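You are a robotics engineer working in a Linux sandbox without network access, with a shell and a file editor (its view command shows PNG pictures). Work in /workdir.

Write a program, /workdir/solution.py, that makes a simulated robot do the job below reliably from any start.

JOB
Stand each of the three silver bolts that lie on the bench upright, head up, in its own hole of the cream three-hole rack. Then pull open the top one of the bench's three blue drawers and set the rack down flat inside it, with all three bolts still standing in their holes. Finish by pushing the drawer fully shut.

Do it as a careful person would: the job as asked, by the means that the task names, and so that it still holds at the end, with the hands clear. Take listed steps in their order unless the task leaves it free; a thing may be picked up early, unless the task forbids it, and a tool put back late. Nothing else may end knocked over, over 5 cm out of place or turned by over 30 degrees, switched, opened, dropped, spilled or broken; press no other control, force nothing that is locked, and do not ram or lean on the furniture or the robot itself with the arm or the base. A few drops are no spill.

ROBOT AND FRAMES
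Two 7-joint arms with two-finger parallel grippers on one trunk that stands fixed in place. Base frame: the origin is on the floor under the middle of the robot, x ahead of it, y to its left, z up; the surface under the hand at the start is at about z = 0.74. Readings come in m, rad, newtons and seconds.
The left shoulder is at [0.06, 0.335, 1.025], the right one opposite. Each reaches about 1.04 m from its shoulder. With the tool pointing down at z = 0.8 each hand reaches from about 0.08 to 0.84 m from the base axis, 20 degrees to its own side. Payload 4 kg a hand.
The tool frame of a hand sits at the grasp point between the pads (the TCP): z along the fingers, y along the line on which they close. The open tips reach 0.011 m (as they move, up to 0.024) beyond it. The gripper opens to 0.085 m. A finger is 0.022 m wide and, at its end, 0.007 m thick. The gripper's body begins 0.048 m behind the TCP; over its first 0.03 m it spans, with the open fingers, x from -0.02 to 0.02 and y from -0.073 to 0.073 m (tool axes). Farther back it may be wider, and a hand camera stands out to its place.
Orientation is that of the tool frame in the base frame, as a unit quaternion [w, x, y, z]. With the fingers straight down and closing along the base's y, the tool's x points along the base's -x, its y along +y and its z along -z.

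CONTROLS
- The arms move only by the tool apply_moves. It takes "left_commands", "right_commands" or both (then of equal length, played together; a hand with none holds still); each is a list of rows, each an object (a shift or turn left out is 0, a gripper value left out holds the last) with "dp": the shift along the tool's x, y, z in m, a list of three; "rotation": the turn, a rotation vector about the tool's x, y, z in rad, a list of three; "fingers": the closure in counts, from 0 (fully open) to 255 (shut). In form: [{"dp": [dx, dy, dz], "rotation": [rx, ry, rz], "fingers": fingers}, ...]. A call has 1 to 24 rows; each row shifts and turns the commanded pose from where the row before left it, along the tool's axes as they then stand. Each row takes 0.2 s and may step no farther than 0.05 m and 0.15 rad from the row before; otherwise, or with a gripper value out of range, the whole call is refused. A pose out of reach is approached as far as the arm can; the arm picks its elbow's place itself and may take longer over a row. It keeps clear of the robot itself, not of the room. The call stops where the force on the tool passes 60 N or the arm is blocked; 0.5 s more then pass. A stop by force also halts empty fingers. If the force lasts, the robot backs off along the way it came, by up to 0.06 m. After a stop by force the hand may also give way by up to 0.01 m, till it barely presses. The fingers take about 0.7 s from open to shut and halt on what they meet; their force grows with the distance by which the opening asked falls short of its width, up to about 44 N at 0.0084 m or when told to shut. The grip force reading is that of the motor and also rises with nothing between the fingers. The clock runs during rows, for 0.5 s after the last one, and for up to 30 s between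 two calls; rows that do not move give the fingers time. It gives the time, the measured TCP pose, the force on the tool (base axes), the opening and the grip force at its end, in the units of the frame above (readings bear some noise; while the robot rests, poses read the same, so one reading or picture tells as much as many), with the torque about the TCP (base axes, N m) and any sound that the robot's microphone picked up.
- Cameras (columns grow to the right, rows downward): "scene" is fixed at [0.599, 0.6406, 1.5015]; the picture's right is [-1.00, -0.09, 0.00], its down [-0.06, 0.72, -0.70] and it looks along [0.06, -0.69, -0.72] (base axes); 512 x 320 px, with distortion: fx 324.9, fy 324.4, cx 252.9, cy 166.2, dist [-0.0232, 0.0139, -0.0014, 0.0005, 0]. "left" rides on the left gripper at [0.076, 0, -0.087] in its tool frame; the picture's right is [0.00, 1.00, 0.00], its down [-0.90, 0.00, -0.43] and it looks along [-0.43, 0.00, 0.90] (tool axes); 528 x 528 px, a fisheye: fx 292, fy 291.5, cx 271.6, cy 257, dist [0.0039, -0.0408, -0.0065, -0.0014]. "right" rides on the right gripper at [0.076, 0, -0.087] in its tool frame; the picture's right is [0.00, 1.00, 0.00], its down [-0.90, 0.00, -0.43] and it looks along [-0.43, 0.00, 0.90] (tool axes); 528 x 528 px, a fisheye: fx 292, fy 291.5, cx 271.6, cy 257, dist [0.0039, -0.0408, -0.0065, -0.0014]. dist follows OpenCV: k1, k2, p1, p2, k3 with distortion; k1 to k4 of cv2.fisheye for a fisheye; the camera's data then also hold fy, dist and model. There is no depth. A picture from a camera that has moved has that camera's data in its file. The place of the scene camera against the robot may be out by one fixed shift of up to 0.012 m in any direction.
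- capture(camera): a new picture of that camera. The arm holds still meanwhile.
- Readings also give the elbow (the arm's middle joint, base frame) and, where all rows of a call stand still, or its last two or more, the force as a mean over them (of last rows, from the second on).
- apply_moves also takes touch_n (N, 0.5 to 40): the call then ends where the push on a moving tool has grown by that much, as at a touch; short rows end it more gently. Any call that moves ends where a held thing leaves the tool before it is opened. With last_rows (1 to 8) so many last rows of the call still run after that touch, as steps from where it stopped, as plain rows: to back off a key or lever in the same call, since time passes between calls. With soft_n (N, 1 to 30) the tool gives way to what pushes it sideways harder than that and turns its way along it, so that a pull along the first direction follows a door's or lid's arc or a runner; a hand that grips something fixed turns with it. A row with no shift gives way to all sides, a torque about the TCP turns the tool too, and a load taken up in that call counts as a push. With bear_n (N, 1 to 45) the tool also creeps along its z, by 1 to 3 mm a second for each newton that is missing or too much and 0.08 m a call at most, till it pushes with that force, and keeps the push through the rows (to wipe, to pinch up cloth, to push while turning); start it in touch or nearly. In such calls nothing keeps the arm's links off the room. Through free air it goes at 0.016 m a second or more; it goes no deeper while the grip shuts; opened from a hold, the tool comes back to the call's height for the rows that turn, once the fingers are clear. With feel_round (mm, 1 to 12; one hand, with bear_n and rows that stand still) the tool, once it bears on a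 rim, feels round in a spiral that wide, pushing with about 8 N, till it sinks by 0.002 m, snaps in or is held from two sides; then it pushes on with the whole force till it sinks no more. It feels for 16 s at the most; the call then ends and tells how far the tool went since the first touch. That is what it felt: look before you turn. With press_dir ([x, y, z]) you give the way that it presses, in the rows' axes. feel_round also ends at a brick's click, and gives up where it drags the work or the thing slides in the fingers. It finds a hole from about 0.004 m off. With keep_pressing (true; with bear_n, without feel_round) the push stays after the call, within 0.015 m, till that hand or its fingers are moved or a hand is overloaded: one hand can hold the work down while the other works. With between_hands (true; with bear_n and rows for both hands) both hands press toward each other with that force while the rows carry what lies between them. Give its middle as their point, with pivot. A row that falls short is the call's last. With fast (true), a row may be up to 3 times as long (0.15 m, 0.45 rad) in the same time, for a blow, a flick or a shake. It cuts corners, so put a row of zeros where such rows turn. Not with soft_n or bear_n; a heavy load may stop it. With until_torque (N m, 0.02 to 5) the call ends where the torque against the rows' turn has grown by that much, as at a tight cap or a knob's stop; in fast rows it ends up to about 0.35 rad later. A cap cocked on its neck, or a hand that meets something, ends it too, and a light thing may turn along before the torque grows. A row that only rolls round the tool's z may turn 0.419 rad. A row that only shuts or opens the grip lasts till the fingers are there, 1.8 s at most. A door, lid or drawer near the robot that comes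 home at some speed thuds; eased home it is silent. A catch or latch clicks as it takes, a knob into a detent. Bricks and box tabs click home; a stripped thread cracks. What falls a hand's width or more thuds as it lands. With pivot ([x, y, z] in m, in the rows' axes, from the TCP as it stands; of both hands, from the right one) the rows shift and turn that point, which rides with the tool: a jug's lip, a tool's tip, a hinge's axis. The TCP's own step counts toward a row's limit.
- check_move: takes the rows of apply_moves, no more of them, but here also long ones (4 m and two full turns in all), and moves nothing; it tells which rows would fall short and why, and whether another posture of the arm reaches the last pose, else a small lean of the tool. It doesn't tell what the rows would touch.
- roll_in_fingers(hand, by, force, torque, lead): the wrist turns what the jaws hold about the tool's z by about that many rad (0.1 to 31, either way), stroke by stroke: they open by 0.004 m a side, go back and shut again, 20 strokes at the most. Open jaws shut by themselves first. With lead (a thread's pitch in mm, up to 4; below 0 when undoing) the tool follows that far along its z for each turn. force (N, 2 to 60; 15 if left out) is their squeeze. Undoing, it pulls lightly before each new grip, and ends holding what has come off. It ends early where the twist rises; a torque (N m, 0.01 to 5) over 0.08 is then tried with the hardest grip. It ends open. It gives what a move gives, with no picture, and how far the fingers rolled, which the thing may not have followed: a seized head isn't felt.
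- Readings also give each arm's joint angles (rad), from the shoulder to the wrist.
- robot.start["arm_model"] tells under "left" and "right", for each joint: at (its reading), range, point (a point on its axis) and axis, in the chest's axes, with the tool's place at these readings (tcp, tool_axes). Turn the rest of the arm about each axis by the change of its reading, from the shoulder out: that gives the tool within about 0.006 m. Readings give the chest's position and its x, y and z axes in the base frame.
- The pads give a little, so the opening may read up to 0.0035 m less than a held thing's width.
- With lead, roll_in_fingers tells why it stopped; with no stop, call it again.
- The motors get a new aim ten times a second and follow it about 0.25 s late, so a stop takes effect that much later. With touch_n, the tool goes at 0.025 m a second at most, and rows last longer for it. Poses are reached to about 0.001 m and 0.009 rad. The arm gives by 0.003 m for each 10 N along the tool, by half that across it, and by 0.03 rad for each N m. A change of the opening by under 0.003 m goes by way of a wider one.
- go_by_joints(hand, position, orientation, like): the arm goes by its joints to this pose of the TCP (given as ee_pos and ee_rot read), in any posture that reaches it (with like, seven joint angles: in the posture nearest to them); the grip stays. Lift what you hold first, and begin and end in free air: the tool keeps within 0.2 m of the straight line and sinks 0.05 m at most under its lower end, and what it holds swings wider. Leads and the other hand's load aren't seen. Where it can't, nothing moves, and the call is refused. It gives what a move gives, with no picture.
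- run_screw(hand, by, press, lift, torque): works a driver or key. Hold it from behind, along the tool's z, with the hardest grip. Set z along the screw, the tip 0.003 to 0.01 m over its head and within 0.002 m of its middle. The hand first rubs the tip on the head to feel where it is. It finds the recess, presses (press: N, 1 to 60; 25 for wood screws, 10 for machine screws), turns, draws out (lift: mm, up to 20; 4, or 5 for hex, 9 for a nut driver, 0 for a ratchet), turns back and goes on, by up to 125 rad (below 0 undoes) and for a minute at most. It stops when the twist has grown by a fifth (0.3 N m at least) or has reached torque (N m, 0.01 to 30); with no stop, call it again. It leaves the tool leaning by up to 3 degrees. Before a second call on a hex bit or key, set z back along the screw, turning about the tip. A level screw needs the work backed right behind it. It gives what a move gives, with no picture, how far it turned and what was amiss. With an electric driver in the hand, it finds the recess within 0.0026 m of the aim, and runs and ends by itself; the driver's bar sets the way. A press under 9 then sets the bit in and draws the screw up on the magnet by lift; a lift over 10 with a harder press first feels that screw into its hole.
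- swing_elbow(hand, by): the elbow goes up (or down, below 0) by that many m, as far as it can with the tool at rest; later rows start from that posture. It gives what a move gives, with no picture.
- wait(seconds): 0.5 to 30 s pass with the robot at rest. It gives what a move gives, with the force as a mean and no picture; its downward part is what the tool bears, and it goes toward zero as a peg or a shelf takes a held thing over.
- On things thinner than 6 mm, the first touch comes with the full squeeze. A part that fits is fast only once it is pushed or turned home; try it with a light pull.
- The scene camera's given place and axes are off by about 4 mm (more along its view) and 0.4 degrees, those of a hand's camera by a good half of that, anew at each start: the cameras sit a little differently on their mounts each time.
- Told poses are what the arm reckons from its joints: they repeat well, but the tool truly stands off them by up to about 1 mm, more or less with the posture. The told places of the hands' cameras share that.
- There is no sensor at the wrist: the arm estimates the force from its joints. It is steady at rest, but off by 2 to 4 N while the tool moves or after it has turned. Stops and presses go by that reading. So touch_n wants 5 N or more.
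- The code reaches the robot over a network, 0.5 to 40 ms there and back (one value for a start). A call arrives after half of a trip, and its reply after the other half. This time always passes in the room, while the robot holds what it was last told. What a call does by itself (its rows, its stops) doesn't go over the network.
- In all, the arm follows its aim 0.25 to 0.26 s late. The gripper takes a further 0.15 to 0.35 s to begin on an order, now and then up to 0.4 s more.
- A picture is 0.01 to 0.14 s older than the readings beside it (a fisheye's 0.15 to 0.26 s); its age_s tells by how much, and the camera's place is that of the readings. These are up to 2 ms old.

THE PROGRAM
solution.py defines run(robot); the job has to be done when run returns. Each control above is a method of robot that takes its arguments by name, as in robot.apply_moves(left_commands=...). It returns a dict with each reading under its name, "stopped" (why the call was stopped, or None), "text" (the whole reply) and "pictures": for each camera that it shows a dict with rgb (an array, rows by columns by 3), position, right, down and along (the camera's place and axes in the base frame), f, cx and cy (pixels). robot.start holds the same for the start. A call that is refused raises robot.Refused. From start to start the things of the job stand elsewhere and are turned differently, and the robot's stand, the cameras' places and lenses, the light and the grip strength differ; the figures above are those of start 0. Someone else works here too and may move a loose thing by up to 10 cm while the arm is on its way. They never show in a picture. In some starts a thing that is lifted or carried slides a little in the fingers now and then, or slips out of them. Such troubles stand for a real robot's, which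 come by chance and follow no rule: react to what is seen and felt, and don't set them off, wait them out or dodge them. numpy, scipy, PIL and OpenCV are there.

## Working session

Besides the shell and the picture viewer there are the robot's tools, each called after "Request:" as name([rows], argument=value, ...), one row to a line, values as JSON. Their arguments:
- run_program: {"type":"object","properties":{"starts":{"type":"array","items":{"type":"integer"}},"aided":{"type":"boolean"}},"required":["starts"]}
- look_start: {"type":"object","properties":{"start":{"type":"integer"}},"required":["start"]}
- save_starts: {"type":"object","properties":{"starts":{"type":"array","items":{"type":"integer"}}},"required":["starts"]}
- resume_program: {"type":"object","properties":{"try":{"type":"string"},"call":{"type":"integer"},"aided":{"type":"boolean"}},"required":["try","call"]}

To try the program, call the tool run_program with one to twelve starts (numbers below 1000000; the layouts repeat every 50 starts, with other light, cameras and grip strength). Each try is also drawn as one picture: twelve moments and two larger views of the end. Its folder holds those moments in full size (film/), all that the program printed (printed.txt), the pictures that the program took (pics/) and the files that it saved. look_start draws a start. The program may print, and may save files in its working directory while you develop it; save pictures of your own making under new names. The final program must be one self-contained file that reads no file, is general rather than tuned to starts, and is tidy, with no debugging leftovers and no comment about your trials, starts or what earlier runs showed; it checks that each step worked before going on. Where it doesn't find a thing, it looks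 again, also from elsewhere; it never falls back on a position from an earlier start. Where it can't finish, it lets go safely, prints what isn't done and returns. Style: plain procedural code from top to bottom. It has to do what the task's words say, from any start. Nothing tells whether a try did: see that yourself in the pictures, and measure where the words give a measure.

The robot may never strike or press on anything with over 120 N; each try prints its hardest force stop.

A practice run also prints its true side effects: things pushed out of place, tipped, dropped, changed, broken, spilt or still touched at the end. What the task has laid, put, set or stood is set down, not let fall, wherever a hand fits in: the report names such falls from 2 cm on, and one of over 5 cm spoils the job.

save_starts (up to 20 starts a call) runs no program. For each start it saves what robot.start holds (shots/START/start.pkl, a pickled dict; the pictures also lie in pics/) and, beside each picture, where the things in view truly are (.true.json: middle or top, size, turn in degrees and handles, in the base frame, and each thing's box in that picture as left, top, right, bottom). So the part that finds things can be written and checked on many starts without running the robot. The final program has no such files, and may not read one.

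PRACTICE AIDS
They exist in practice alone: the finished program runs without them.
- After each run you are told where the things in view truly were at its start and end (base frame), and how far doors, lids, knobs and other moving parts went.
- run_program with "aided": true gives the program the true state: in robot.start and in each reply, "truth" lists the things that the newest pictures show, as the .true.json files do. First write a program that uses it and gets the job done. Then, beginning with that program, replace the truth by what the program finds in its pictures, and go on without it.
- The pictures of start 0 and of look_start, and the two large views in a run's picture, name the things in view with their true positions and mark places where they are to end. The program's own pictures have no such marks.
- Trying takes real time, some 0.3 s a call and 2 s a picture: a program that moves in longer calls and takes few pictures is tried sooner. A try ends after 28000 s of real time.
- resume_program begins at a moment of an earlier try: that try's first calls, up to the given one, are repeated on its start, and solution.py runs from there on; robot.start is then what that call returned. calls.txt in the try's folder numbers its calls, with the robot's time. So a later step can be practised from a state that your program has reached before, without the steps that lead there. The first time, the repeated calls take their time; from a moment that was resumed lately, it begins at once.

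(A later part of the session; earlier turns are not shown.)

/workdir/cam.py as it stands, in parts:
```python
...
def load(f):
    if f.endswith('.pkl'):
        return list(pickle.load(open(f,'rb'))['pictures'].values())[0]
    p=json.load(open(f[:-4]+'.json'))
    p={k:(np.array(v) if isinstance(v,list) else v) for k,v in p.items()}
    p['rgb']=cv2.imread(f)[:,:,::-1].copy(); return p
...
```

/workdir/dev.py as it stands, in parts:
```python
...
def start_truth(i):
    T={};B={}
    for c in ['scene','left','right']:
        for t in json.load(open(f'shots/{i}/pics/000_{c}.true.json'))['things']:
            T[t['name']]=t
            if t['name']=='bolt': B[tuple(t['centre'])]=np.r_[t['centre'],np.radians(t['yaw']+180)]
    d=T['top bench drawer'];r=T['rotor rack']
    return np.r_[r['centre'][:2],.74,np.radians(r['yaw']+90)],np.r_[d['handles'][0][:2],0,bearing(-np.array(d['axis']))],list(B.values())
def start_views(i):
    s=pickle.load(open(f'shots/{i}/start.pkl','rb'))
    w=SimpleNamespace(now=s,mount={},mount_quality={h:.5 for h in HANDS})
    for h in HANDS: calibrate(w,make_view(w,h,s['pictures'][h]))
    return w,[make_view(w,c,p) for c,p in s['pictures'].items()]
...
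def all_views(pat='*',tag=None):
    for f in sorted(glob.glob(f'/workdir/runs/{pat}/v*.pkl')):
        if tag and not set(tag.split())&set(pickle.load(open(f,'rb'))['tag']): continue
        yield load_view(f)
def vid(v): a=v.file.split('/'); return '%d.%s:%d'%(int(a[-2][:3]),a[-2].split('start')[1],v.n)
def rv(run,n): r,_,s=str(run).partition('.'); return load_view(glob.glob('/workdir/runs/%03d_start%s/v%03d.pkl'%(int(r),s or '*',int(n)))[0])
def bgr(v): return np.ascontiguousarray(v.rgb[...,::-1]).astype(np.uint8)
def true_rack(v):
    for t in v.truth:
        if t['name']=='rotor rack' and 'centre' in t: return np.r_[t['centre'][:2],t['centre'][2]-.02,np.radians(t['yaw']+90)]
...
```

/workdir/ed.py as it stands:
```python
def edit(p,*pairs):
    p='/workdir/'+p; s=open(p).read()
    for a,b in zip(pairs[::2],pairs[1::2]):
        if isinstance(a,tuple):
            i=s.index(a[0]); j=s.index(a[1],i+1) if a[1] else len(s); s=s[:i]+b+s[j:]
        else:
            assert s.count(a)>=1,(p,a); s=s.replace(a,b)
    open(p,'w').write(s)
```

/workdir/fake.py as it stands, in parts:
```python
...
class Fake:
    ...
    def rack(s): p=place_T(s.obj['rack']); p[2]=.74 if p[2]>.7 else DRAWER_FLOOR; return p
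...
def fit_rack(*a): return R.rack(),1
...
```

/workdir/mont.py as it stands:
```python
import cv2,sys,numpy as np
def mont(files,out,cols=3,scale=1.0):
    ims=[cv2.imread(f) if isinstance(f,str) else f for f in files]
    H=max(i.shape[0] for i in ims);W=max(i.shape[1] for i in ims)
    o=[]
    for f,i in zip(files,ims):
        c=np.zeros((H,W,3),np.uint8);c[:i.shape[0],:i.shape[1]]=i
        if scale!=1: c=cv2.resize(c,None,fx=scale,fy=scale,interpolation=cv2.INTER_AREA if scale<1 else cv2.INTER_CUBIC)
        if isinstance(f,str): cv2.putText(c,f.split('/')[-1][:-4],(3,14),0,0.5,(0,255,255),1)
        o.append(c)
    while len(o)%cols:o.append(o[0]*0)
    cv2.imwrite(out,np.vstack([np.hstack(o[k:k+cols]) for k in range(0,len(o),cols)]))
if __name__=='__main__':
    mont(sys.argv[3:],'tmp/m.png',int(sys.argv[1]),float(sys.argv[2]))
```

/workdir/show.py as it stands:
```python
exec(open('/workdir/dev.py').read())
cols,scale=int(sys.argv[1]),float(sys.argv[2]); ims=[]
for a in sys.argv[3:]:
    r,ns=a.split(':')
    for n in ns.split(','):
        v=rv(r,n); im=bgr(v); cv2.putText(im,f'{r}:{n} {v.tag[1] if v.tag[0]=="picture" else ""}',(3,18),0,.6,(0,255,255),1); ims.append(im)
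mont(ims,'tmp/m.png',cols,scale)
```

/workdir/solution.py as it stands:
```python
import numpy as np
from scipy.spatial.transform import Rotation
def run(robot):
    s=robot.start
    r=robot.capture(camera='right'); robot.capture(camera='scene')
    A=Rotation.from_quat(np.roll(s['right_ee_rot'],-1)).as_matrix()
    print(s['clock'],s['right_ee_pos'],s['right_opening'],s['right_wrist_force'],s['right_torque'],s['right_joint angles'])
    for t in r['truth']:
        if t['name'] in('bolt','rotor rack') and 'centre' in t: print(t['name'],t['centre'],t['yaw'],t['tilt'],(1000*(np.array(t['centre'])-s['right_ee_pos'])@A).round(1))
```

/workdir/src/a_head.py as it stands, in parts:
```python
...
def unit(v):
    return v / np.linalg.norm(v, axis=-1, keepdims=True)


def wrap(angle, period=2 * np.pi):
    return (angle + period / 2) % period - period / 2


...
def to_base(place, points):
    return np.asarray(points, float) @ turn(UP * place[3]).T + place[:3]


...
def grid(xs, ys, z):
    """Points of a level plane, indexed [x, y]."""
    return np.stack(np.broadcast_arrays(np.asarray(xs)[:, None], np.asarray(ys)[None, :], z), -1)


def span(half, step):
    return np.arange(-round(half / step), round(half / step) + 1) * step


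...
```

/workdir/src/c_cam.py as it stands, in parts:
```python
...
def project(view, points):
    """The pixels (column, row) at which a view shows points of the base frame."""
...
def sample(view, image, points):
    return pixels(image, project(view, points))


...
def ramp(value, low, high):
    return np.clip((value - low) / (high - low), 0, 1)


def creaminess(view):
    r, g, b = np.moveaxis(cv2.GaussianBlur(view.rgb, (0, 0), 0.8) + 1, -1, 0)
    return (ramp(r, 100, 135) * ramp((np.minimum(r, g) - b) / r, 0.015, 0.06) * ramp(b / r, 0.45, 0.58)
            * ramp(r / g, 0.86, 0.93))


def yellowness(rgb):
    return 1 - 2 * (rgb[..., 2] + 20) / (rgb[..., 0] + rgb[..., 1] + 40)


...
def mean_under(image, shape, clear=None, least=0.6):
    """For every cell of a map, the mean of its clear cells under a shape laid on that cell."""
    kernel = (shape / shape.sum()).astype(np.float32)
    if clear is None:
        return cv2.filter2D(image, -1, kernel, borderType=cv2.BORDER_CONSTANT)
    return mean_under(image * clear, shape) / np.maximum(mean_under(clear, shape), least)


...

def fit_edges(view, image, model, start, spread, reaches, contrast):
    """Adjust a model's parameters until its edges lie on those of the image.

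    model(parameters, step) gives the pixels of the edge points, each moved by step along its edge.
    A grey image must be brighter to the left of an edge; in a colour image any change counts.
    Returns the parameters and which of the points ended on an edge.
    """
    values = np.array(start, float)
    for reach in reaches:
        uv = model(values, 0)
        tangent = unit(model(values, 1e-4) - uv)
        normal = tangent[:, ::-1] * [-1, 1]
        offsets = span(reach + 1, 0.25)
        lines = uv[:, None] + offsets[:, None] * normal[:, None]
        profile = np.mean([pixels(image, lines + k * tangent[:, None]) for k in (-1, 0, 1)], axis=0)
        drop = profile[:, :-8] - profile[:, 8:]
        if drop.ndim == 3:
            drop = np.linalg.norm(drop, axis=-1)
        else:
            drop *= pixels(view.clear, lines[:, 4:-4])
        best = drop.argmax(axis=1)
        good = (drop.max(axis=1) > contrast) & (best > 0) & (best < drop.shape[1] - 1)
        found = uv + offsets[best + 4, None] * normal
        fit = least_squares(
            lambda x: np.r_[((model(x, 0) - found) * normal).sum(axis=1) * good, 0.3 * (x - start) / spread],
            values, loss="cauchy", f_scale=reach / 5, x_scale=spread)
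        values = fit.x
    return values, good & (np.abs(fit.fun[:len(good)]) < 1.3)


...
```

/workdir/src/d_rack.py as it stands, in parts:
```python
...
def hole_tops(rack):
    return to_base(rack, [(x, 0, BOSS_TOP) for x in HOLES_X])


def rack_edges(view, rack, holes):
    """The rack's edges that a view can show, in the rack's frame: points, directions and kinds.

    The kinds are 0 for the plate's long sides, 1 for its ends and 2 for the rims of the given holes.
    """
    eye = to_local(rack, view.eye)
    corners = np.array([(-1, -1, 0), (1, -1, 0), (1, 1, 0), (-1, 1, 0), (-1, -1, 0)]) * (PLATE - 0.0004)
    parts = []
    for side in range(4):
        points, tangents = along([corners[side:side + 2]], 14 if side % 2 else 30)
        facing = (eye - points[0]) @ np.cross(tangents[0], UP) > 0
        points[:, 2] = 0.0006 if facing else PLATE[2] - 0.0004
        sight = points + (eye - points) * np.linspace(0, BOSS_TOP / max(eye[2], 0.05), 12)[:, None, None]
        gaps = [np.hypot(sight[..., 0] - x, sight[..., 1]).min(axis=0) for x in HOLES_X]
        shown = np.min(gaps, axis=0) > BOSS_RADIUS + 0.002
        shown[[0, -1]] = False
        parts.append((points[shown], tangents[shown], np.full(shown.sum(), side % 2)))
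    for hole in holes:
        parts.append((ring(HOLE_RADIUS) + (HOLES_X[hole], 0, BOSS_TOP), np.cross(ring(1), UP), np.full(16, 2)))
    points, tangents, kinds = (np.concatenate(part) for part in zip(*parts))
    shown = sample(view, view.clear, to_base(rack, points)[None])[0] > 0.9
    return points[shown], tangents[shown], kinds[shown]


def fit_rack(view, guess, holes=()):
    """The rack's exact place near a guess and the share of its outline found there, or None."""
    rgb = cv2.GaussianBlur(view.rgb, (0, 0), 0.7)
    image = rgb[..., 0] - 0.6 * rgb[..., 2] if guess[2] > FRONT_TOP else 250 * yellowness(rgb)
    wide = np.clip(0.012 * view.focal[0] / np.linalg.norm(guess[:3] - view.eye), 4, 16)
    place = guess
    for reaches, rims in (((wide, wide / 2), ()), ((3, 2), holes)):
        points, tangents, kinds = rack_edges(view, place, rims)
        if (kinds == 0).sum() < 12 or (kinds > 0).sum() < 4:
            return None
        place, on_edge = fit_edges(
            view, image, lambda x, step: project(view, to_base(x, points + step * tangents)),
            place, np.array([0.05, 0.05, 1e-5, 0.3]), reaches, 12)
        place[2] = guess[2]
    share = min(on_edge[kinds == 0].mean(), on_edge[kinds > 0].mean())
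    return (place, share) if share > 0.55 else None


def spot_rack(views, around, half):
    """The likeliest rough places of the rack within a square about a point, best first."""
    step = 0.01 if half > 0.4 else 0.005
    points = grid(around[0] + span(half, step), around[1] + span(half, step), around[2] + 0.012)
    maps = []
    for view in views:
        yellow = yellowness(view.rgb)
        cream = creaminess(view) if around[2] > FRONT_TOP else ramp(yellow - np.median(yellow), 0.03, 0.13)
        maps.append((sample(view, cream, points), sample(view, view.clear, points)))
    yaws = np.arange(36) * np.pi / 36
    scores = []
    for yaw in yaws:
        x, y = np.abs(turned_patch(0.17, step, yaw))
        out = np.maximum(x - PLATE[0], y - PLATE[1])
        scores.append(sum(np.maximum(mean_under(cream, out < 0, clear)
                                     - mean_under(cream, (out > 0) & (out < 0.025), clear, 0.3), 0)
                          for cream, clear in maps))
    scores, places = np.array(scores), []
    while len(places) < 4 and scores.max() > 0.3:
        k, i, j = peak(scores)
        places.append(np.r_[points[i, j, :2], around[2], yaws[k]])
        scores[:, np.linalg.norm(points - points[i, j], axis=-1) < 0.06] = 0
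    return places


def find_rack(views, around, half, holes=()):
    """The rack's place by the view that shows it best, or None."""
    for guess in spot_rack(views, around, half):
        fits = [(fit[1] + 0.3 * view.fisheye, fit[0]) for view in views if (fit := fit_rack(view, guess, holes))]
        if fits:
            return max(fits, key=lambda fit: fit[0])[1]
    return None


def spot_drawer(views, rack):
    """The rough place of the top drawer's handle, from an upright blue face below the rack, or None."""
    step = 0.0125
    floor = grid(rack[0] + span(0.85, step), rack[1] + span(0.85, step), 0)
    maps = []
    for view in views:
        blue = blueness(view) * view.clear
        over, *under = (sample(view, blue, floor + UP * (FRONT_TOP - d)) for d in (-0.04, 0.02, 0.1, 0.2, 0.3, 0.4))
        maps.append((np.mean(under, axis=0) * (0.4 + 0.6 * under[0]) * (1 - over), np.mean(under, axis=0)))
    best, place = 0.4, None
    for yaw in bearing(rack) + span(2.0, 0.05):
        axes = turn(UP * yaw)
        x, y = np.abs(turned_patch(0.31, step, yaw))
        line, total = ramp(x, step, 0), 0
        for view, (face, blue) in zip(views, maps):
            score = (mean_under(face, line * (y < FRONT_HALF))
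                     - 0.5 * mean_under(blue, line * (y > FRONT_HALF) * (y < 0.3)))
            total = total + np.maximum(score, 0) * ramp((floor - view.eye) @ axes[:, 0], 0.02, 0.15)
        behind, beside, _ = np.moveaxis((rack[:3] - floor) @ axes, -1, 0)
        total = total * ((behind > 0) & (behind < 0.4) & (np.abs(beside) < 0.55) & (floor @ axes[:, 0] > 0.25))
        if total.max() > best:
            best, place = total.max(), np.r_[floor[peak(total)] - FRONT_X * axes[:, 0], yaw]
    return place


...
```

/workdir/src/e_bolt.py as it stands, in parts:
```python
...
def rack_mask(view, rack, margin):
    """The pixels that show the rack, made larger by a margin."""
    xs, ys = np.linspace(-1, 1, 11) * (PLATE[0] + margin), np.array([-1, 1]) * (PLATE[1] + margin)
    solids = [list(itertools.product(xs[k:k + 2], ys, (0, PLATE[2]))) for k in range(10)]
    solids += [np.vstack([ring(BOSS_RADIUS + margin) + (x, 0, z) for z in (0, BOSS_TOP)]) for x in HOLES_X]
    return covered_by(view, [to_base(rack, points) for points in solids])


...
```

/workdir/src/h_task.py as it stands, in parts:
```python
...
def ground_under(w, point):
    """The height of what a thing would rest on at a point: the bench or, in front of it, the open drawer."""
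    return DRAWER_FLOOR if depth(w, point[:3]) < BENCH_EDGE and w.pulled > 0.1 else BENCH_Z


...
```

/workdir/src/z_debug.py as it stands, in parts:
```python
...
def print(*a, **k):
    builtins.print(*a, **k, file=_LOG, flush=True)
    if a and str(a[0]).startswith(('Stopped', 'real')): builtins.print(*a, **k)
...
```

Request:
resume_program(try="016_start72", call=84, aided=true)

```text
start 72: the program ran to its end; ended at 153 s after 2 calls; force stops 0; side effects: bolt is still touched; picture: runs/019_start72/film.png
truly, at the start (base frame, m): bolt middle [0.604, -0.245, 0.749], turned 47.0 degrees; first rack hole top [0.861, 0.084, 0.748], turned -152.0 degrees; bolt middle [0.524, -0.288, 0.749], turned 37.0 degrees; second rack hole top [0.901, 0.008, 0.748], turned -152.0 degrees; bolt middle [0.713, -0.098, 0.749], turned 42.0 degrees; third rack hole top [0.94, -0.067, 0.748], turned -152.0 degrees; top bench drawer middle [0.928, -0.079, 0.604], slid to 0.0 (shut 0.0, open 0.42); rotor rack middle [0.901, 0.008, 0.76], turned -152.0 degrees; bare stator core middle [0.74, -0.487, 0.76], turned -144.0 degrees
truly, at the end (base frame, m): bolt middle [0.863, 0.082, 0.786], turned -176.0 degrees; first rack hole top [0.861, 0.084, 0.748], turned -152.0 degrees; bolt middle [0.898, 0.006, 0.777], turned -176.0 degrees; second rack hole top [0.901, 0.008, 0.748], turned -152.0 degrees; bolt middle [0.937, -0.068, 0.777], turned 179.0 degrees; third rack hole top [0.94, -0.067, 0.748], turned -152.0 degrees; top bench drawer middle [0.928, -0.079, 0.604], slid to 0.0 (shut 0.0, open 0.42); rotor rack middle [0.901, 0.008, 0.76], turned -152.0 degrees; route card middle [1.138, -0.078, 0.74], turned -132.0 degrees; marker pen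 middle [1.22, 0.004, 0.749], turned 143.0 degrees; middle bench drawer middle [0.926, -0.078, 0.454], slid to 0.0 (shut 0.0, open 0.42); kitchen scale middle [1.032, -0.269, 0.749], turned -135.0 degrees; ink pad middle [1.203, -0.211, 0.748], turned -135.0 degrees
truly, parts that move: top bench drawer slides from 0 (shut) to 420 (open) mm: 0 at the start, 0 to 0 on the way, 0 at the end; middle bench drawer slides from 0 (shut) to 420 (open) mm: 0 at the start, 0 to 0 on the way, 0 at the end
152.6 [0.8495, 0.0686, 0.7998] 0.0284 [-0.1, 0.6, 0.9] [-0.14, 0.0, 0.12] [-0.141, 1.724, -1.307, 1.026, 0.963, -0.056, 0.593]
bolt [0.863, 0.082, 0.786] -176.0 76 [-8.5  1.8 21.8]
bolt [0.898, 0.006, 0.777] -176.0 86 [-26.1  77.5 -10.4]
bolt [0.937, -0.068, 0.777] 179.0 86 [-33.9 154.9 -41.1]
rotor rack [0.901, 0.008, 0.76] -152.0 0 [-41.6  78.6  -2.7]
```

```bash
cd /workdir && ls runs/018_start72/pics runs/019_start72/pics; python3 -c "
import cv2,glob,numpy as np
a=[cv2.resize(cv2.imread(sorted(glob.glob('runs/%s_start72/pics/*right.png'%r))[-1])[190:420,170:390],None,fx=2.5,fy=2.5,interpolation=cv2.INTER_CUBIC) for r in ('018','019')]
cv2.imwrite('tmp/m.png',np.hstack(a))"
```

```text
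runs/018_start72/pics:
108_right.json
108_right.png
109_scene.json
109_scene.png

runs/019_start72/pics:
109_right.json
109_right.png
110_scene.json
110_scene.png
```

View /workdir/tmp/m.png

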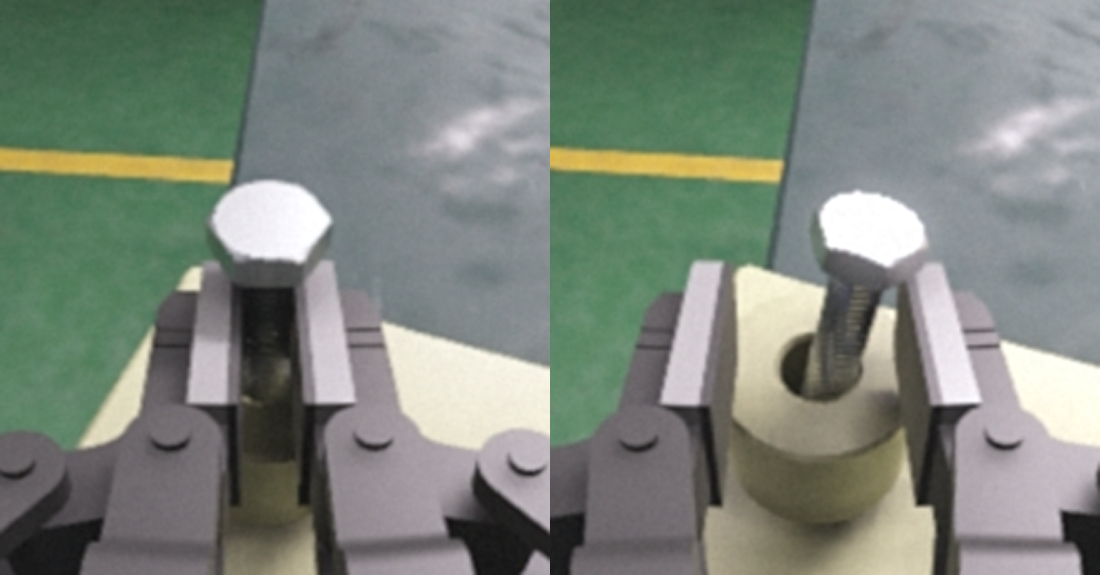

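```bash
cd /workdir && cp tmp/solution_016.py solution.py; python3 show.py 3 0.8 16.66:20,21,25,26 16.80:27,28; grep -A8 "RACKERR v27" runs/016_start80/log.txt | cut -c1-200
```

```text
       RACKERR v27 False [0.8553 -0.4437] -0.3 0 [0.645, -0.673, 0.76]
 223.6  see_rack  v27 0.4 -> False 
 225.1   find_rack (v28) [0.6459 -0.6734 0.74 0.2044] 0.6 () -> [0.6359 -0.6964 0.74 0.2057] 
       RACKERR v28 True [-9.138 -23.42] -0.2 0 [0.645, -0.673, 0.76]
 225.1  see_rack  v28 0.6 -> True 
 225.1  park  left -> None 
 225.1  set_fingers  right 0.0853 -> None 0.085
 227.7   find_rack (v29) [0.6359 -0.6964 0.74 0.2057] 0.4 () -> [0.6471 -0.6725 0.74 0.211] 
       RACKERR v29 True [2.102 0.5271] 0.1 0 [0.645, -0.673, 0.76]
```

View /workdir/tmp/m.png

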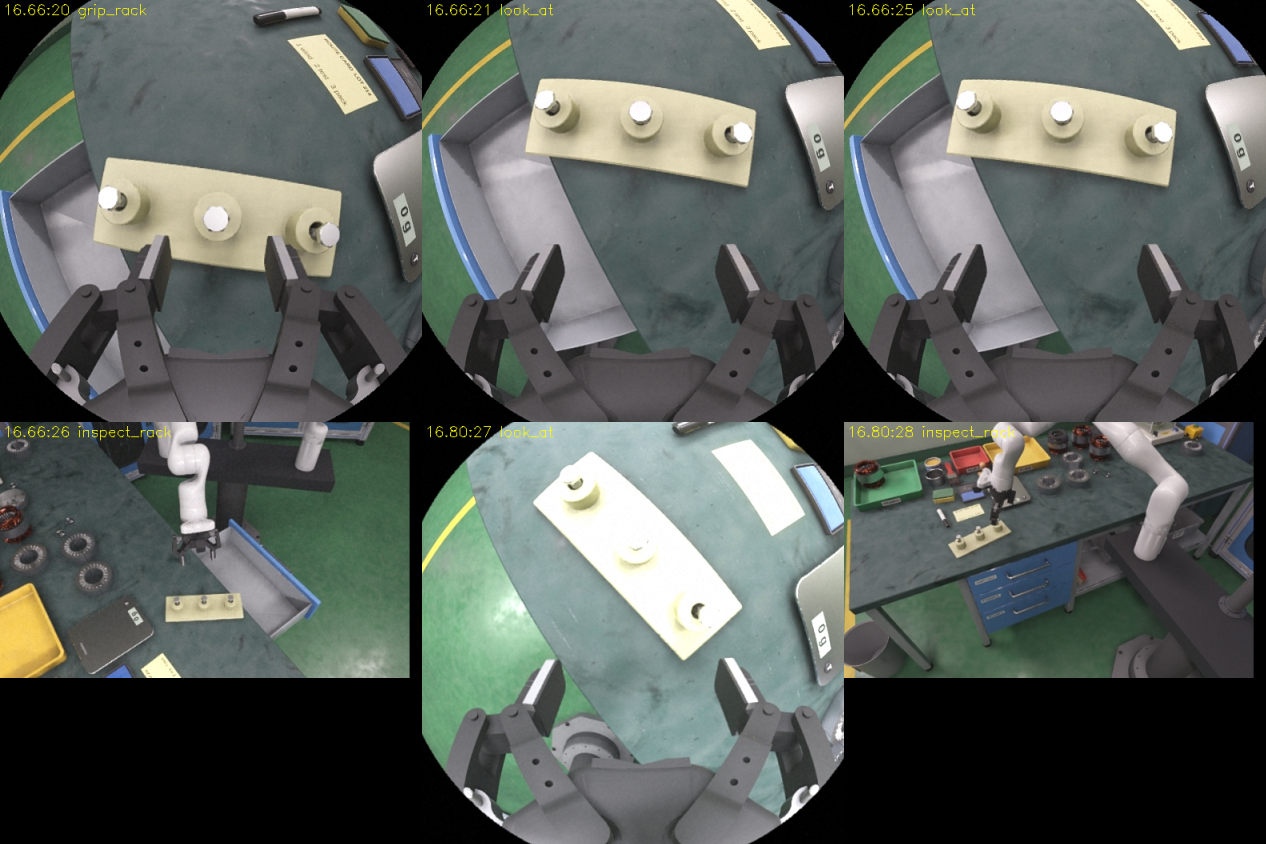

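```bash
cd /workdir && cat > tmp/t24.py <<'E'
exec(open('dev.py').read())
ims=[]
for r,n in (('16.66',20),('16.66',25),('16.80',27)):
    v=rv(r,n); t=true_rack(v)
    rgb=cv2.GaussianBlur(v.rgb,(0,0),.7); image=rgb[...,0]-.6*rgb[...,2]
    points,tangents,kinds=rack_edges(v,t,())
    place,on=fit_edges(v,image,lambda x,step:project(v,to_base(x,points+step*tangents)),t,np.array([.05,.05,1e-5,.3]),(3,2),12)
    print(fit_rack(v,t),on[kinds==0].mean(),on[kinds>0].mean(),(place-t).round(4))
    im=cv2.cvtColor(np.clip(image*2,0,255).astype(np.uint8),cv2.COLOR_GRAY2BGR)
    im=cv2.resize(im,None,fx=2,fy=2,interpolation=cv2.INTER_CUBIC)
    for p,o in zip(project(v,to_base(place,points)),on): cv2.circle(im,tuple(np.round(p*2+.5).astype(int)),2,(0,255,0) if o else (0,0,255),-1)
    c=(project(v,t[:3])*2).astype(int); ims.append(cv2.getRectSubPix(im,(760,330),tuple(map(float,c))))
cv2.imwrite('tmp/m.png',np.vstack(ims))
for n in range(5,33):
    v=rv('16.80',n); print(n,v.camera[0],int(np.median(v.rgb[v.clear>0])),end='; ')
E
python3 tmp/t24.py
```

```text
None 0.9534883720930233 0.5 [ 0.001  -0.0007 -0.     -0.0041]
None 0.9821428571428571 0.55 [-0.0002  0.0011 -0.     -0.0029]
None 0.5178571428571429 1.0 [ 0.0017 -0.0001  0.     -0.0039]
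5 r 121; 6 r 144; 7 r 130; 8 r 153; 9 r 129; 10 r 140; 11 r 151; 12 r 129; 13 r 132; 14 r 128; 15 r 149; 16 r 146; 17 r 129; 18 r 131; 19 r 149; 20 r 145; 21 r 125; 22 r 120; 23 r 152; 24 r 143; 25 r 135; 26 r 160; 27 r 166; 28 s 77; 29 r 141; 30 r 147; 31 r 174; 32 r 115; 
```

View /workdir/tmp/m.png

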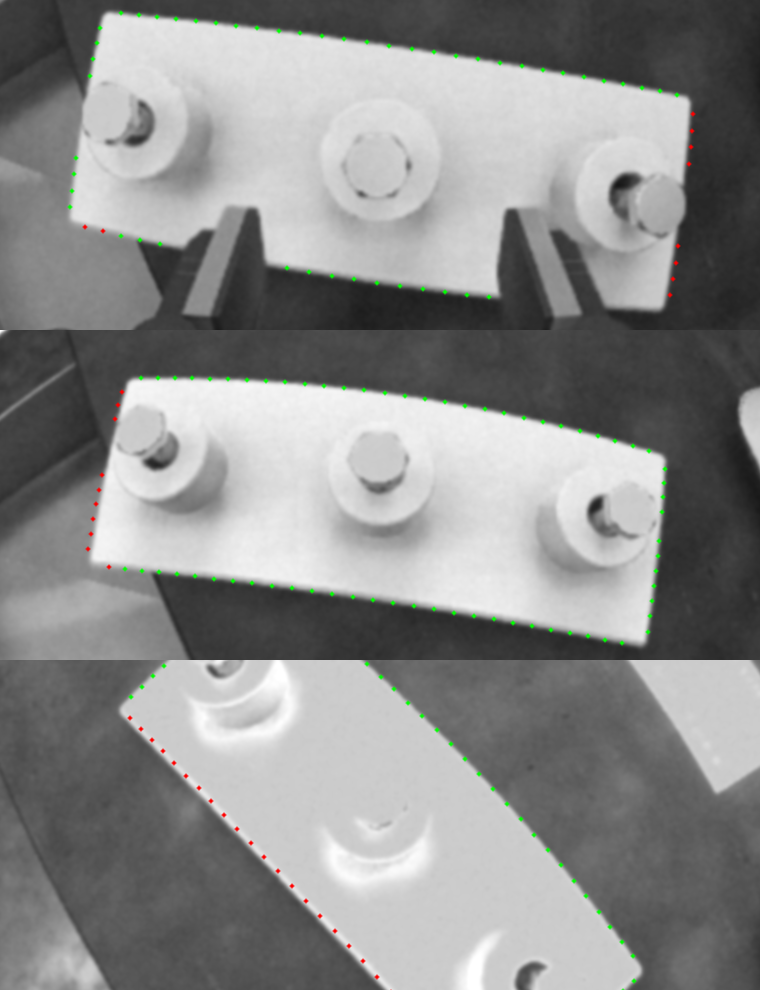

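```bash
cd /workdir && cat > tmp/e.py <<'E'
from ed import edit
edit('src/c_cam.py','def fit_edges(view, image, model, start, spread, reaches, contrast):','def fit_edges(view, image, model, start, spread, reaches, contrast, play=0.0):',
'''    Returns the parameters and which of the points ended on an edge.''','''    play is by how many pixels the model may be out in size.
    Returns the parameters and which of the points ended on an edge.''',
'f_scale=reach / 5,','f_scale=reach / 5 + play,','< 1.3)','< 1.3 + play / 2)',
'''    return (ramp(r, 100, 135) * ramp((np.minimum(r, g) - b) / r, 0.015, 0.06) * ramp(b / r, 0.45, 0.58)
            * ramp(r / g, 0.86, 0.93))''','''    tinted, glaring = ramp((np.minimum(r, g) - b) / r, 0.015, 0.06), ramp(np.minimum(r, g), 246, 254)
    return ramp(r, 100, 135) * np.maximum(tinted, glaring) * ramp(b / r, 0.45, 0.58) * ramp(r / g, 0.86, 0.93)''')
edit('src/d_rack.py','reaches, 12)','reaches, 12, PLAY)','((3, 2), holes)','(LAST, holes)')
E
PYTHONPATH=. python3 tmp/e.py; cat > tmp/t25.py <<'E'
import os; os.environ['OMP_NUM_THREADS']=os.environ['OPENBLAS_NUM_THREADS']='1'
exec(open('dev.py').read())
rng=np.random.default_rng(0)
C=[(0,(3,2)),(.4,(3,2)),(.8,(3,2)),(.8,(3,3)),(1.2,(3,3))]
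out={c:[] for c in C}
for v in all_views('01[2-6]*','inspect_rack grip_rack stand_bolt'):
    t=true_rack(v)
    if t is None or v.camera=='scene' or 'grip_bolt' in v.tag: continue
    if [x for x in v.truth if x['name']=='rotor rack'][0]['tilt']>2: continue
    g=t+rng.normal(0,1,4)*(.002,.002,0,.01); g[2]=.74 if t[2]>.7 else .567
    holes=[k for k in range(3) if not v.w.filled[k]]
    if abs(wrap(t[3]-v.w.rack[3]))>1.57: holes=[2-k for k in holes]
    for c in C:
        PLAY,LAST=c; f=fit_rack(v,g,holes)
        out[c].append((vid(v),'stand_bolt' in v.tag,t[2]<.7,*( (1000*np.linalg.norm(f[0][:2]-t[:2]),f[1]) if f else (np.nan,0))))
for c,o in out.items():
    a=np.array([x[1:] for x in o],float)
    print(c,len(a),'none',[x[0] for x in o if x[-1]==0][:9],'share<.8',(a[:,3]<.8).sum())
    for nm,m in(('ins',a[:,0]==1),('drw',a[:,1]==1),('oth',a[:,:2].sum(1)==0)): print('   ',nm,np.nanpercentile(a[m,2],[50,90,99,100]).round(2),end='')
    print()
E
timeout 570 python3 tmp/t25.py
```

```text
(0, (3, 2)) 654 none ['12.2:26', '12.2:28', '12.2:30', '12.2:32', '12.2:34', '12.2:36', '12.2:38', '12.34:25', '12.34:27'] share<.8 93
    ins [0.95 1.87 2.68 2.96]    drw [0.87 1.81 2.97 3.  ]    oth [1.08 1.91 2.45 2.65]
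(0.4, (3, 2)) 654 none ['12.2:26', '12.2:28', '12.2:30', '12.2:32', '12.2:34', '12.2:36', '12.2:38', '12.34:25', '12.34:27'] share<.8 53
    ins [0.99 1.87 2.62 2.98]    drw [0.88 1.84 2.87 2.89]    oth [1.05 1.86 2.42 2.61]
(0.8, (3, 2)) 654 none ['12.2:26', '12.2:28', '12.2:30', '12.2:32', '12.2:34', '12.2:36', '12.2:38', '12.34:25', '12.34:27'] share<.8 28
    ins [0.96 1.88 2.59 2.96]    drw [0.91 1.82 2.85 2.88]    oth [1.01 1.85 2.39 2.59]
(0.8, (3, 3)) 654 none ['12.2:26', '12.2:28', '12.2:30', '12.2:32', '12.2:34', '12.2:36', '12.2:38', '12.34:25', '12.34:27'] share<.8 27
    ins [0.95 1.88 2.58 2.96]    drw [0.9  1.83 2.83 2.88]    oth [1.   1.85 2.39 2.62]
(1.2, (3, 3)) 654 none ['12.2:26', '12.2:28', '12.2:30', '12.2:32', '12.2:34', '12.2:36', '12.2:38', '12.34:25', '12.34:27'] share<.8 23
    ins [0.95 1.89 2.57 2.96]    drw [0.88 1.83 2.82 2.86]    oth [1.   1.84 2.39 2.62]
```

```bash
cd /workdir && cat > tmp/e.py <<'E'
from ed import edit
edit('src/d_rack.py','reaches, 12, PLAY)','reaches, 12, 1.0)','(LAST, holes)','((3, 2), holes)')
E
PYTHONPATH=. python3 tmp/e.py; cat > tmp/t26.py <<'E'
import os; os.environ['OMP_NUM_THREADS']=os.environ['OPENBLAS_NUM_THREADS']='1'
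exec(open('dev.py').read())
weak=[];false=[];miss=[];n=0
for v in all_views(sys.argv[1],'inspect_rack grip_rack stand_bolt'):
    t=true_rack(v)
    if t is None or 'grip_bolt' in v.tag: continue
    if [x for x in v.truth if x['name']=='rotor rack'][0]['tilt']>2: continue
    holes=[k for k in range(3) if not v.w.filled[k]]; got=0; n+=1
    for level in (BENCH_Z,DRAWER_FLOOR)[:1+(v.w.pulled>.1)]:
        for k,g in enumerate(spot_rack([v],np.r_[t[:2]+.03,level],.4)):
            g[3]=v.w.rack[3]+wrap(g[3]-v.w.rack[3],np.pi)
            f=fit_rack(v,g,holes)
            if not f: continue
            e=np.linalg.norm(f[0][:3]-t[:3])
            if e<.006+.025*(v.camera=='scene'): got=max(got,f[1])
            elif ground_under(v.w,f[0])==level: false.append((vid(v),level,k,round(float(e),3),round(float(f[1]),2)))
    if got<.8: weak.append((vid(v),round(float(got),2)))
print(n,'weak',weak,'\nfalse',false)
E
timeout 570 python3 tmp/t26.py '01[35]*' & timeout 570 python3 tmp/t26.py '01[46]*'; wait
```

```text
221 weak [('13.10:11', 0.0), ('13.12:10', 0.0), ('13.18:18', 0.0), ('13.24:25', 0.0), ('13.4:13', 0.0), ('13.9:10', 0.0), ('15.35:8', 0.0), ('15.51:13', 0.0), ('15.51:14', 0.0), ('15.61:10', 0.0), ('15.78:12', 0.0)] 
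false [('13.10:6', 0.74, 2, 0.085, 0.74), ('13.10:12', 0.74, 2, 0.085, 0.69), ('13.24:28', 0.567, 3, 0.467, 0.56), ('13.4:14', 0.74, 1, 0.326, 0.9), ('13.4:18', 0.74, 2, 0.326, 0.92), ('13.4:21', 0.74, 2, 0.324, 0.9), ('13.4:25', 0.74, 1, 0.325, 0.92), ('13.9:24', 0.567, 3, 0.404, 0.61), ('15.27:17', 0.74, 1, 0.219, 0.61), ('15.29:13', 0.74, 1, 0.304, 0.7), ('15.29:16', 0.74, 0, 0.305, 0.62), ('15.29:17', 0.74, 0, 0.305, 0.69), ('15.29:21', 0.74, 1, 0.305, 0.71), ('15.29:22', 0.74, 1, 0.305, 0.77), ('15.29:22', 0.567, 2, 0.463, 0.56), ('15.29:23', 0.74, 2, 0.273, 0.82), ('15.35:6', 0.74, 2, 0.307, 0.57), ('15.36:20', 0.74, 2, 0.208, 0.61), ('15.39:6', 0.74, 2, 0.085, 0.69), ('15.51:22', 0.74, 1, 0.253, 0.71), ('15.51:27', 0.74, 1, 0.253, 0.73)]
268 weak [('14.16:35', 0.0), ('14.16:37', 0.0), ('14.17:9', 0.0), ('14.17:14', 0.0), ('14.21:25', 0.71), ('14.23:15', 0.0), ('14.25:19', 0.79), ('16.128:12', 0.0), ('16.51:10', 0.0), ('16.54:14', 0.0), ('16.68:15', 0.67), ('16.68:20', 0.64), ('16.72:35', 0.56), ('16.72:45', 0.56), ('16.72:53', 0.0), ('16.72:54', 0.56), ('16.72:65', 0.56)] 
false [('14.16:35', 0.567, 0, 0.462, 0.62), ('16.51:18', 0.74, 1, 0.253, 0.73), ('16.54:11', 0.74, 0, 0.324, 0.92), ('16.54:11', 0.74, 2, 0.281, 0.71), ('16.54:15', 0.74, 0, 0.325, 0.92), ('16.54:15', 0.74, 2, 0.281, 0.71), ('16.54:19', 0.74, 0, 0.323, 0.92), ('16.54:19', 0.74, 2, 0.281, 0.71), ('16.54:21', 0.74, 0, 0.321, 0.9), ('16.54:22', 0.74, 0, 0.325, 0.92), ('16.54:22', 0.74, 2, 0.282, 0.67), ('16.57:23', 0.74, 3, 0.247, 0.75), ('16.66:11', 0.74, 2, 0.236, 0.57), ('16.66:22', 0.567, 2, 0.481, 0.58), ('16.66:27', 0.567, 2, 0.45, 0.63), ('16.66:39', 0.567, 2, 0.449, 0.61), ('16.72:18', 0.74, 3, 0.243, 0.71)]
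```

```bash
cd /workdir && cat > tmp/t27.py <<'E'
exec(open('dev.py').read())
ims=[]
for a in sys.argv[1:]:
    v=rv(*a.split(':')); t=true_rack(v); im=bgr(v); holes=[k for k in range(3) if not v.w.filled[k]]
    for level in (BENCH_Z,DRAWER_FLOOR)[:1+(v.w.pulled>.1)]:
        for k,g in enumerate(spot_rack([v],np.r_[t[:2]+.03,level],.4)):
            g[3]=v.w.rack[3]+wrap(g[3]-v.w.rack[3],np.pi); f=fit_rack(v,g,holes)
            p=f[0] if f else g
            for q in project(v,to_base(p,rack_edges(v,p,holes)[0])): cv2.circle(im,tuple(q.astype(int)),1,(0,255,0) if f else (0,0,255),-1)
            cv2.putText(im,'%d %.2f'%(k,f[1] if f else 0),tuple(project(v,p[:3]).astype(int)),0,.6,(255,0,255),2)
    cv2.putText(im,a,(5,15),0,.5,(0,255,255)); ims.append(cv2.resize(im,None,fx=.8,fy=.8,interpolation=cv2.INTER_AREA))
cv2.imwrite('tmp/m.png',np.vstack([np.hstack(ims[i:i+3]) for i in range(0,len(ims),3)]))
E
python3 tmp/t27.py 16.54:11 15.29:16 16.72:53 13.24:25 15.51:13 13.10:11
```

```text
(no output)
```

View /workdir/tmp/m.png

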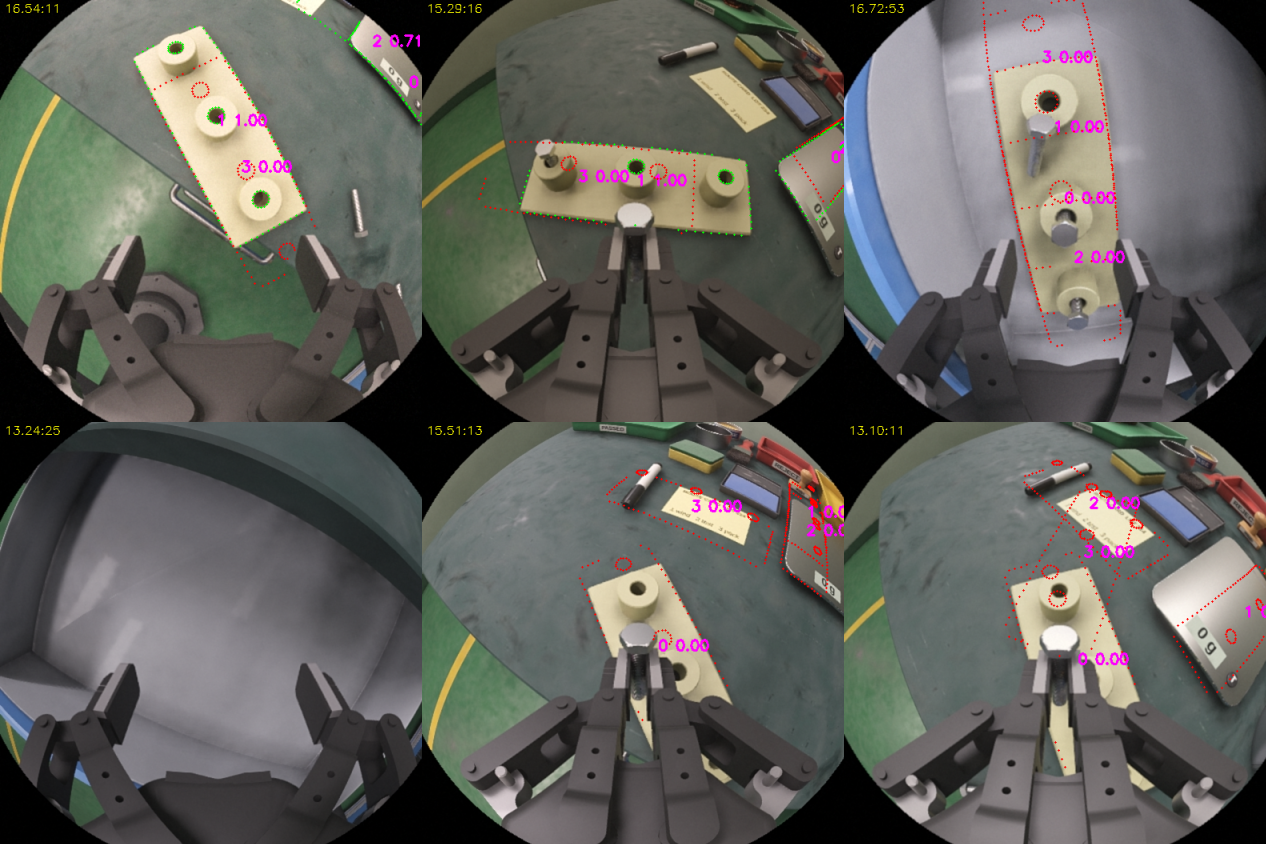

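```bash
cd /workdir && cat > tmp/e.py <<'E'
from ed import edit
edit('src/d_rack.py',"The kinds are 0 for the plate's long sides, 1 for its ends and 2 for the rims of the given holes.","The kinds are 0 and 2 for the plate's long sides, and 1 for its ends and the rims of the given holes.",
"np.full(shown.sum(), side % 2)))","np.full(shown.sum(), 1 if side % 2 else side)))","np.full(16, 2)))","np.full(16, 1)))",
('def fit_rack(','def spot_rack'),'''def fit_rack(view, guess, holes=()):
    """The rack's exact place near a guess and the share of its outline found there, or None."""
    rgb, on_bench = cv2.GaussianBlur(view.rgb, (0, 0), 0.7), guess[2] > FRONT_TOP
    image = rgb[..., 0] - 0.6 * rgb[..., 2] if on_bench else 250 * yellowness(rgb)
    wide = np.clip(0.012 * view.focal[0] / np.linalg.norm(guess[:3] - view.eye), 4, 16)
    place = guess
    for reaches, rims in (((wide, wide / 2), ()), ((3, 2), holes if on_bench else ())):
        points, tangents, kinds = rack_edges(view, place, rims)
        if np.bincount(kinds, minlength=3).min() < 4:
            return None
        place, on_edge = fit_edges(
            view, image, lambda x, step: project(view, to_base(x, points + step * tangents)),
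            place, np.array([0.05, 0.05, 1e-5, 0.3]), reaches, 12, 1.0)
        place[2] = guess[2]
    share = min(on_edge[kinds != 1].mean(), on_edge[kinds == 1].mean())
    return (place, share) if share > 0.55 and np.bincount(kinds, on_edge).min() > 3 else None


''',
('''    for guess in spot_rack(views, around, half):''','def spot_drawer'),'''    fits = [(fit[1] + 0.2 * view.fisheye - 0.05 * rank, fit[0])
            for rank, guess in enumerate(spot_rack(views, around, half))
            for view in views if (fit := fit_rack(view, guess, holes))]
    return max(fits, key=lambda fit: fit[0])[1] if fits else None


''')
E
PYTHONPATH=. python3 tmp/e.py; timeout 570 python3 tmp/t26.py '01[35]*' & timeout 570 python3 tmp/t26.py '01[46]*'; wait; sed -i 's/^C=.*/C=[(1,(3,2))]/; s/if x\[-1\]==0\]\[:9\]/if x[-1]<.8 and x[0][:4] not in ("12.2","12.3")]/' tmp/t25.py; python3 tmp/t25.py; cat > tmp/t28.py <<'E'
exec(open('dev.py').read())
o=[]
for i in range(40):
    w,V=start_views(i); rack,bench,_=start_truth(i)
    r=find_rack(V,(0.6,0,BENCH_Z),1.0); b=None if r is None else spot_drawer(V,r)
    o.append('%d:%s/%s'%(i,None if r is None else int(1000*np.linalg.norm(r[:2]-rack[:2])),None if b is None else int(1000*np.linalg.norm(b[:2]-bench[:2]))))
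print(*o)
E
python3 tmp/t28.py
```

```text
221 weak [('13.10:11', 0.0), ('13.12:10', 0.0), ('13.18:18', 0.0), ('13.24:25', 0.0), ('13.4:13', 0.0), ('13.9:10', 0.0), ('15.35:8', 0.0), ('15.51:13', 0.0), ('15.51:14', 0.0), ('15.61:10', 0.0), ('15.78:12', 0.0)] 
false [('13.10:6', 0.74, 2, 0.085, 0.74), ('13.10:12', 0.74, 2, 0.085, 0.69), ('15.39:6', 0.74, 2, 0.085, 0.69)]
268 weak [('14.16:35', 0.0), ('14.16:37', 0.0), ('14.17:9', 0.0), ('14.17:14', 0.0), ('14.21:25', 0.71), ('14.23:15', 0.0), ('14.25:19', 0.79), ('16.128:12', 0.0), ('16.51:10', 0.0), ('16.54:14', 0.0), ('16.68:15', 0.67), ('16.68:20', 0.64)] 
false []
(1, (3, 2)) 654 none ['13.24:25', '14.21:25', '14.25:19', '16.68:15', '16.68:20'] share<.8 20
    ins [0.96 1.89 2.58 2.96]    drw [0.84 1.83 2.83 2.87]    oth [1.02 1.85 2.41 2.58]
0:4/15 1:6/4 2:9/18 3:1/11 4:1/5 5:None/None 6:14/10 7:4/5 8:7/21 9:17/17 10:2/18 11:0/28 12:2/6 13:8/2 14:4/6 15:2/17 16:2/15 17:1/21 18:0/13 19:0/8 20:2/12 21:0/28 22:1/16 23:19/10 24:7/9 25:12/6 26:3/21 27:11/21 28:2/25 29:2/6 30:0/24 31:3/16 32:4/15 33:5/4 34:19/19 35:0/11 36:4/5 37:3/13 38:2/8 39:13/9
```

```bash
cd /workdir && cat > tmp/t29.py <<'E'
import os; os.environ['OMP_NUM_THREADS']=os.environ['OPENBLAS_NUM_THREADS']='1'
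exec(open('dev.py').read())
D=[]
for v in all_views('*','inspect_rack'):
    t=true_rack(v)
    if t is None or v.camera=='scene': continue
    if [x for x in v.truth if x['name']=='rotor rack'][0]['tilt']>2: continue
    t[2]=.74 if t[2]>.7 else .567
    f=fit_rack(v,t)
    if not f: continue
    B=[x for x in v.truth if x['name']=='bolt' and 'centre' in x]
    T=[any(x['tilt']>70 and np.linalg.norm(x['centre']-h)<.012 for x in B) for h in hole_tops(t)]
    N=[any(np.linalg.norm((x['centre']-h)[:2])<.05 for x in B) for h in hole_tops(t)]
    v.rgb=v.rgb.astype(np.uint8); v.clear=v.clear.astype(np.uint8)
    D.append((v,f[0],T,N))
pickle.dump(D,open('tmp/stand.pkl','wb')); print(len(D))
E
python3 tmp/t29.py; cat > tmp/t30.py <<'E'
exec(open('dev.py').read())
D=pickle.load(open('tmp/stand.pkl','rb')); R=[]
for view,rack,T,N in D:
    view.rgb=view.rgb.astype(np.float32)
    rgb=cv2.GaussianBlur(view.rgb,(0,0),.8)
    plate = np.median(rgb[rack_mask(view, rack, -0.002) & (view.clear > 0)], axis=0)
    plain = ramp(yellowness(rgb) / yellowness(plate), 0.75, 0.45)
    patch = grid(span(0.02, 0.001), span(0.02, 0.001), 0)
    radius = np.linalg.norm(patch, axis=-1)
    for k,top in enumerate(hole_tops(rack)):
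        head = top + UP * (PLATE[2] + 2 * BOLT_HALF - BOSS_TOP)
        m=mean_under(sample(view, plain, patch + head), radius < 0.007)
        f=[m[radius<r].max() for r in(.011,.008)]
        for r,ch in ((.0165,2),(.0115,2),(.0115,0)):
            disc = patch[radius < r][None]
            empty = ramp(np.linalg.norm(disc[0], axis=1), HOLE_RADIUS - 0.002, HOLE_RADIUS + 0.002)
            f.append(max(np.corrcoef(sample(view, rgb[..., ch], disc + top + shift)[0], empty)[0, 1] for shift in patch[radius < 0.0016]))
        disc = patch[radius < .0165][None]
        shown = (unit(view.eye - top)[2] > 0.7 and min(sample(view, view.clear, disc + point).mean() for point in (top, head)) > 0.9)
        if shown: R.append((vid(view),k,T[k],N[k],np.round(f+[yellowness(plate)],2),sample(view,view.rgb,grid(span(.035,.0005),span(.035,.0005),0)+top)[...,::-1]))
    view.rgb=None
F=np.array([r[4] for r in R]); T=np.array([r[2] for r in R]); N=np.array([r[3] for r in R])
np.set_printoptions(suppress=True,precision=2,linewidth=200)
for nm,m in(('filled',T),('empty',~N),('near',N&~T)): print(nm,m.sum()); print(np.nanpercentile(F[m],[0,1,50,99,100],axis=0))
pick=list(np.where(T)[0][np.argsort(F[T,1])[:5]])+list(np.where(T)[0][np.argsort(-F[T,3])[:4]])+list(np.where(~T)[0][np.argsort(-F[~T,1])[:9]])+list(np.where(~T)[0][np.argsort(F[~T,3])[:9]])+list(np.argsort(F[:,5])[:27:3])
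ims=[]
for i in pick:
    im=np.ascontiguousarray(R[i][5]).astype(np.uint8); cv2.putText(im,R[i][0]+' '+'EF'[int(T[i])],(2,10),0,.4,(0,0,255)); cv2.putText(im,' '.join('%d'%(100*x) for x in np.nan_to_num(F[i])),(2,136),0,.38,(255,0,0)); ims.append(im)
cv2.imwrite('tmp/m.png',np.vstack([np.hstack(ims[i:i+9]) for i in range(0,36,9)]))
E
python3 tmp/t30.py 2>&1 | grep -v Warn
```

```text
486
filled 886
[[ 0.86  0.84 -0.79 -0.73 -0.68  0.  ]
 [ 1.    1.   -0.69 -0.59 -0.52  0.06]
 [ 1.    1.    0.55  0.52  0.62  0.15]
 [ 1.    1.    0.87  0.89  0.91  0.25]
 [ 1.    1.    0.89  0.9   0.92  0.27]]
empty 547
[[0.   0.   0.95 0.93 0.92 0.01]
 [0.   0.   0.97 0.97 0.96 0.04]
 [0.13 0.06 0.99 0.98 0.98 0.14]
 [1.   1.   1.   0.99 0.99 0.25]
 [1.   1.   1.   1.   0.99 0.25]]
near 10
[[0.   0.   0.89 0.92 0.92 0.12]
 [0.02 0.   0.89 0.92 0.92 0.12]
 [0.99 0.87 0.96 0.97 0.96 0.16]
 [1.   0.92 0.99 0.98 0.98 0.21]
 [1.   0.92 0.99 0.98 0.98 0.21]]
```

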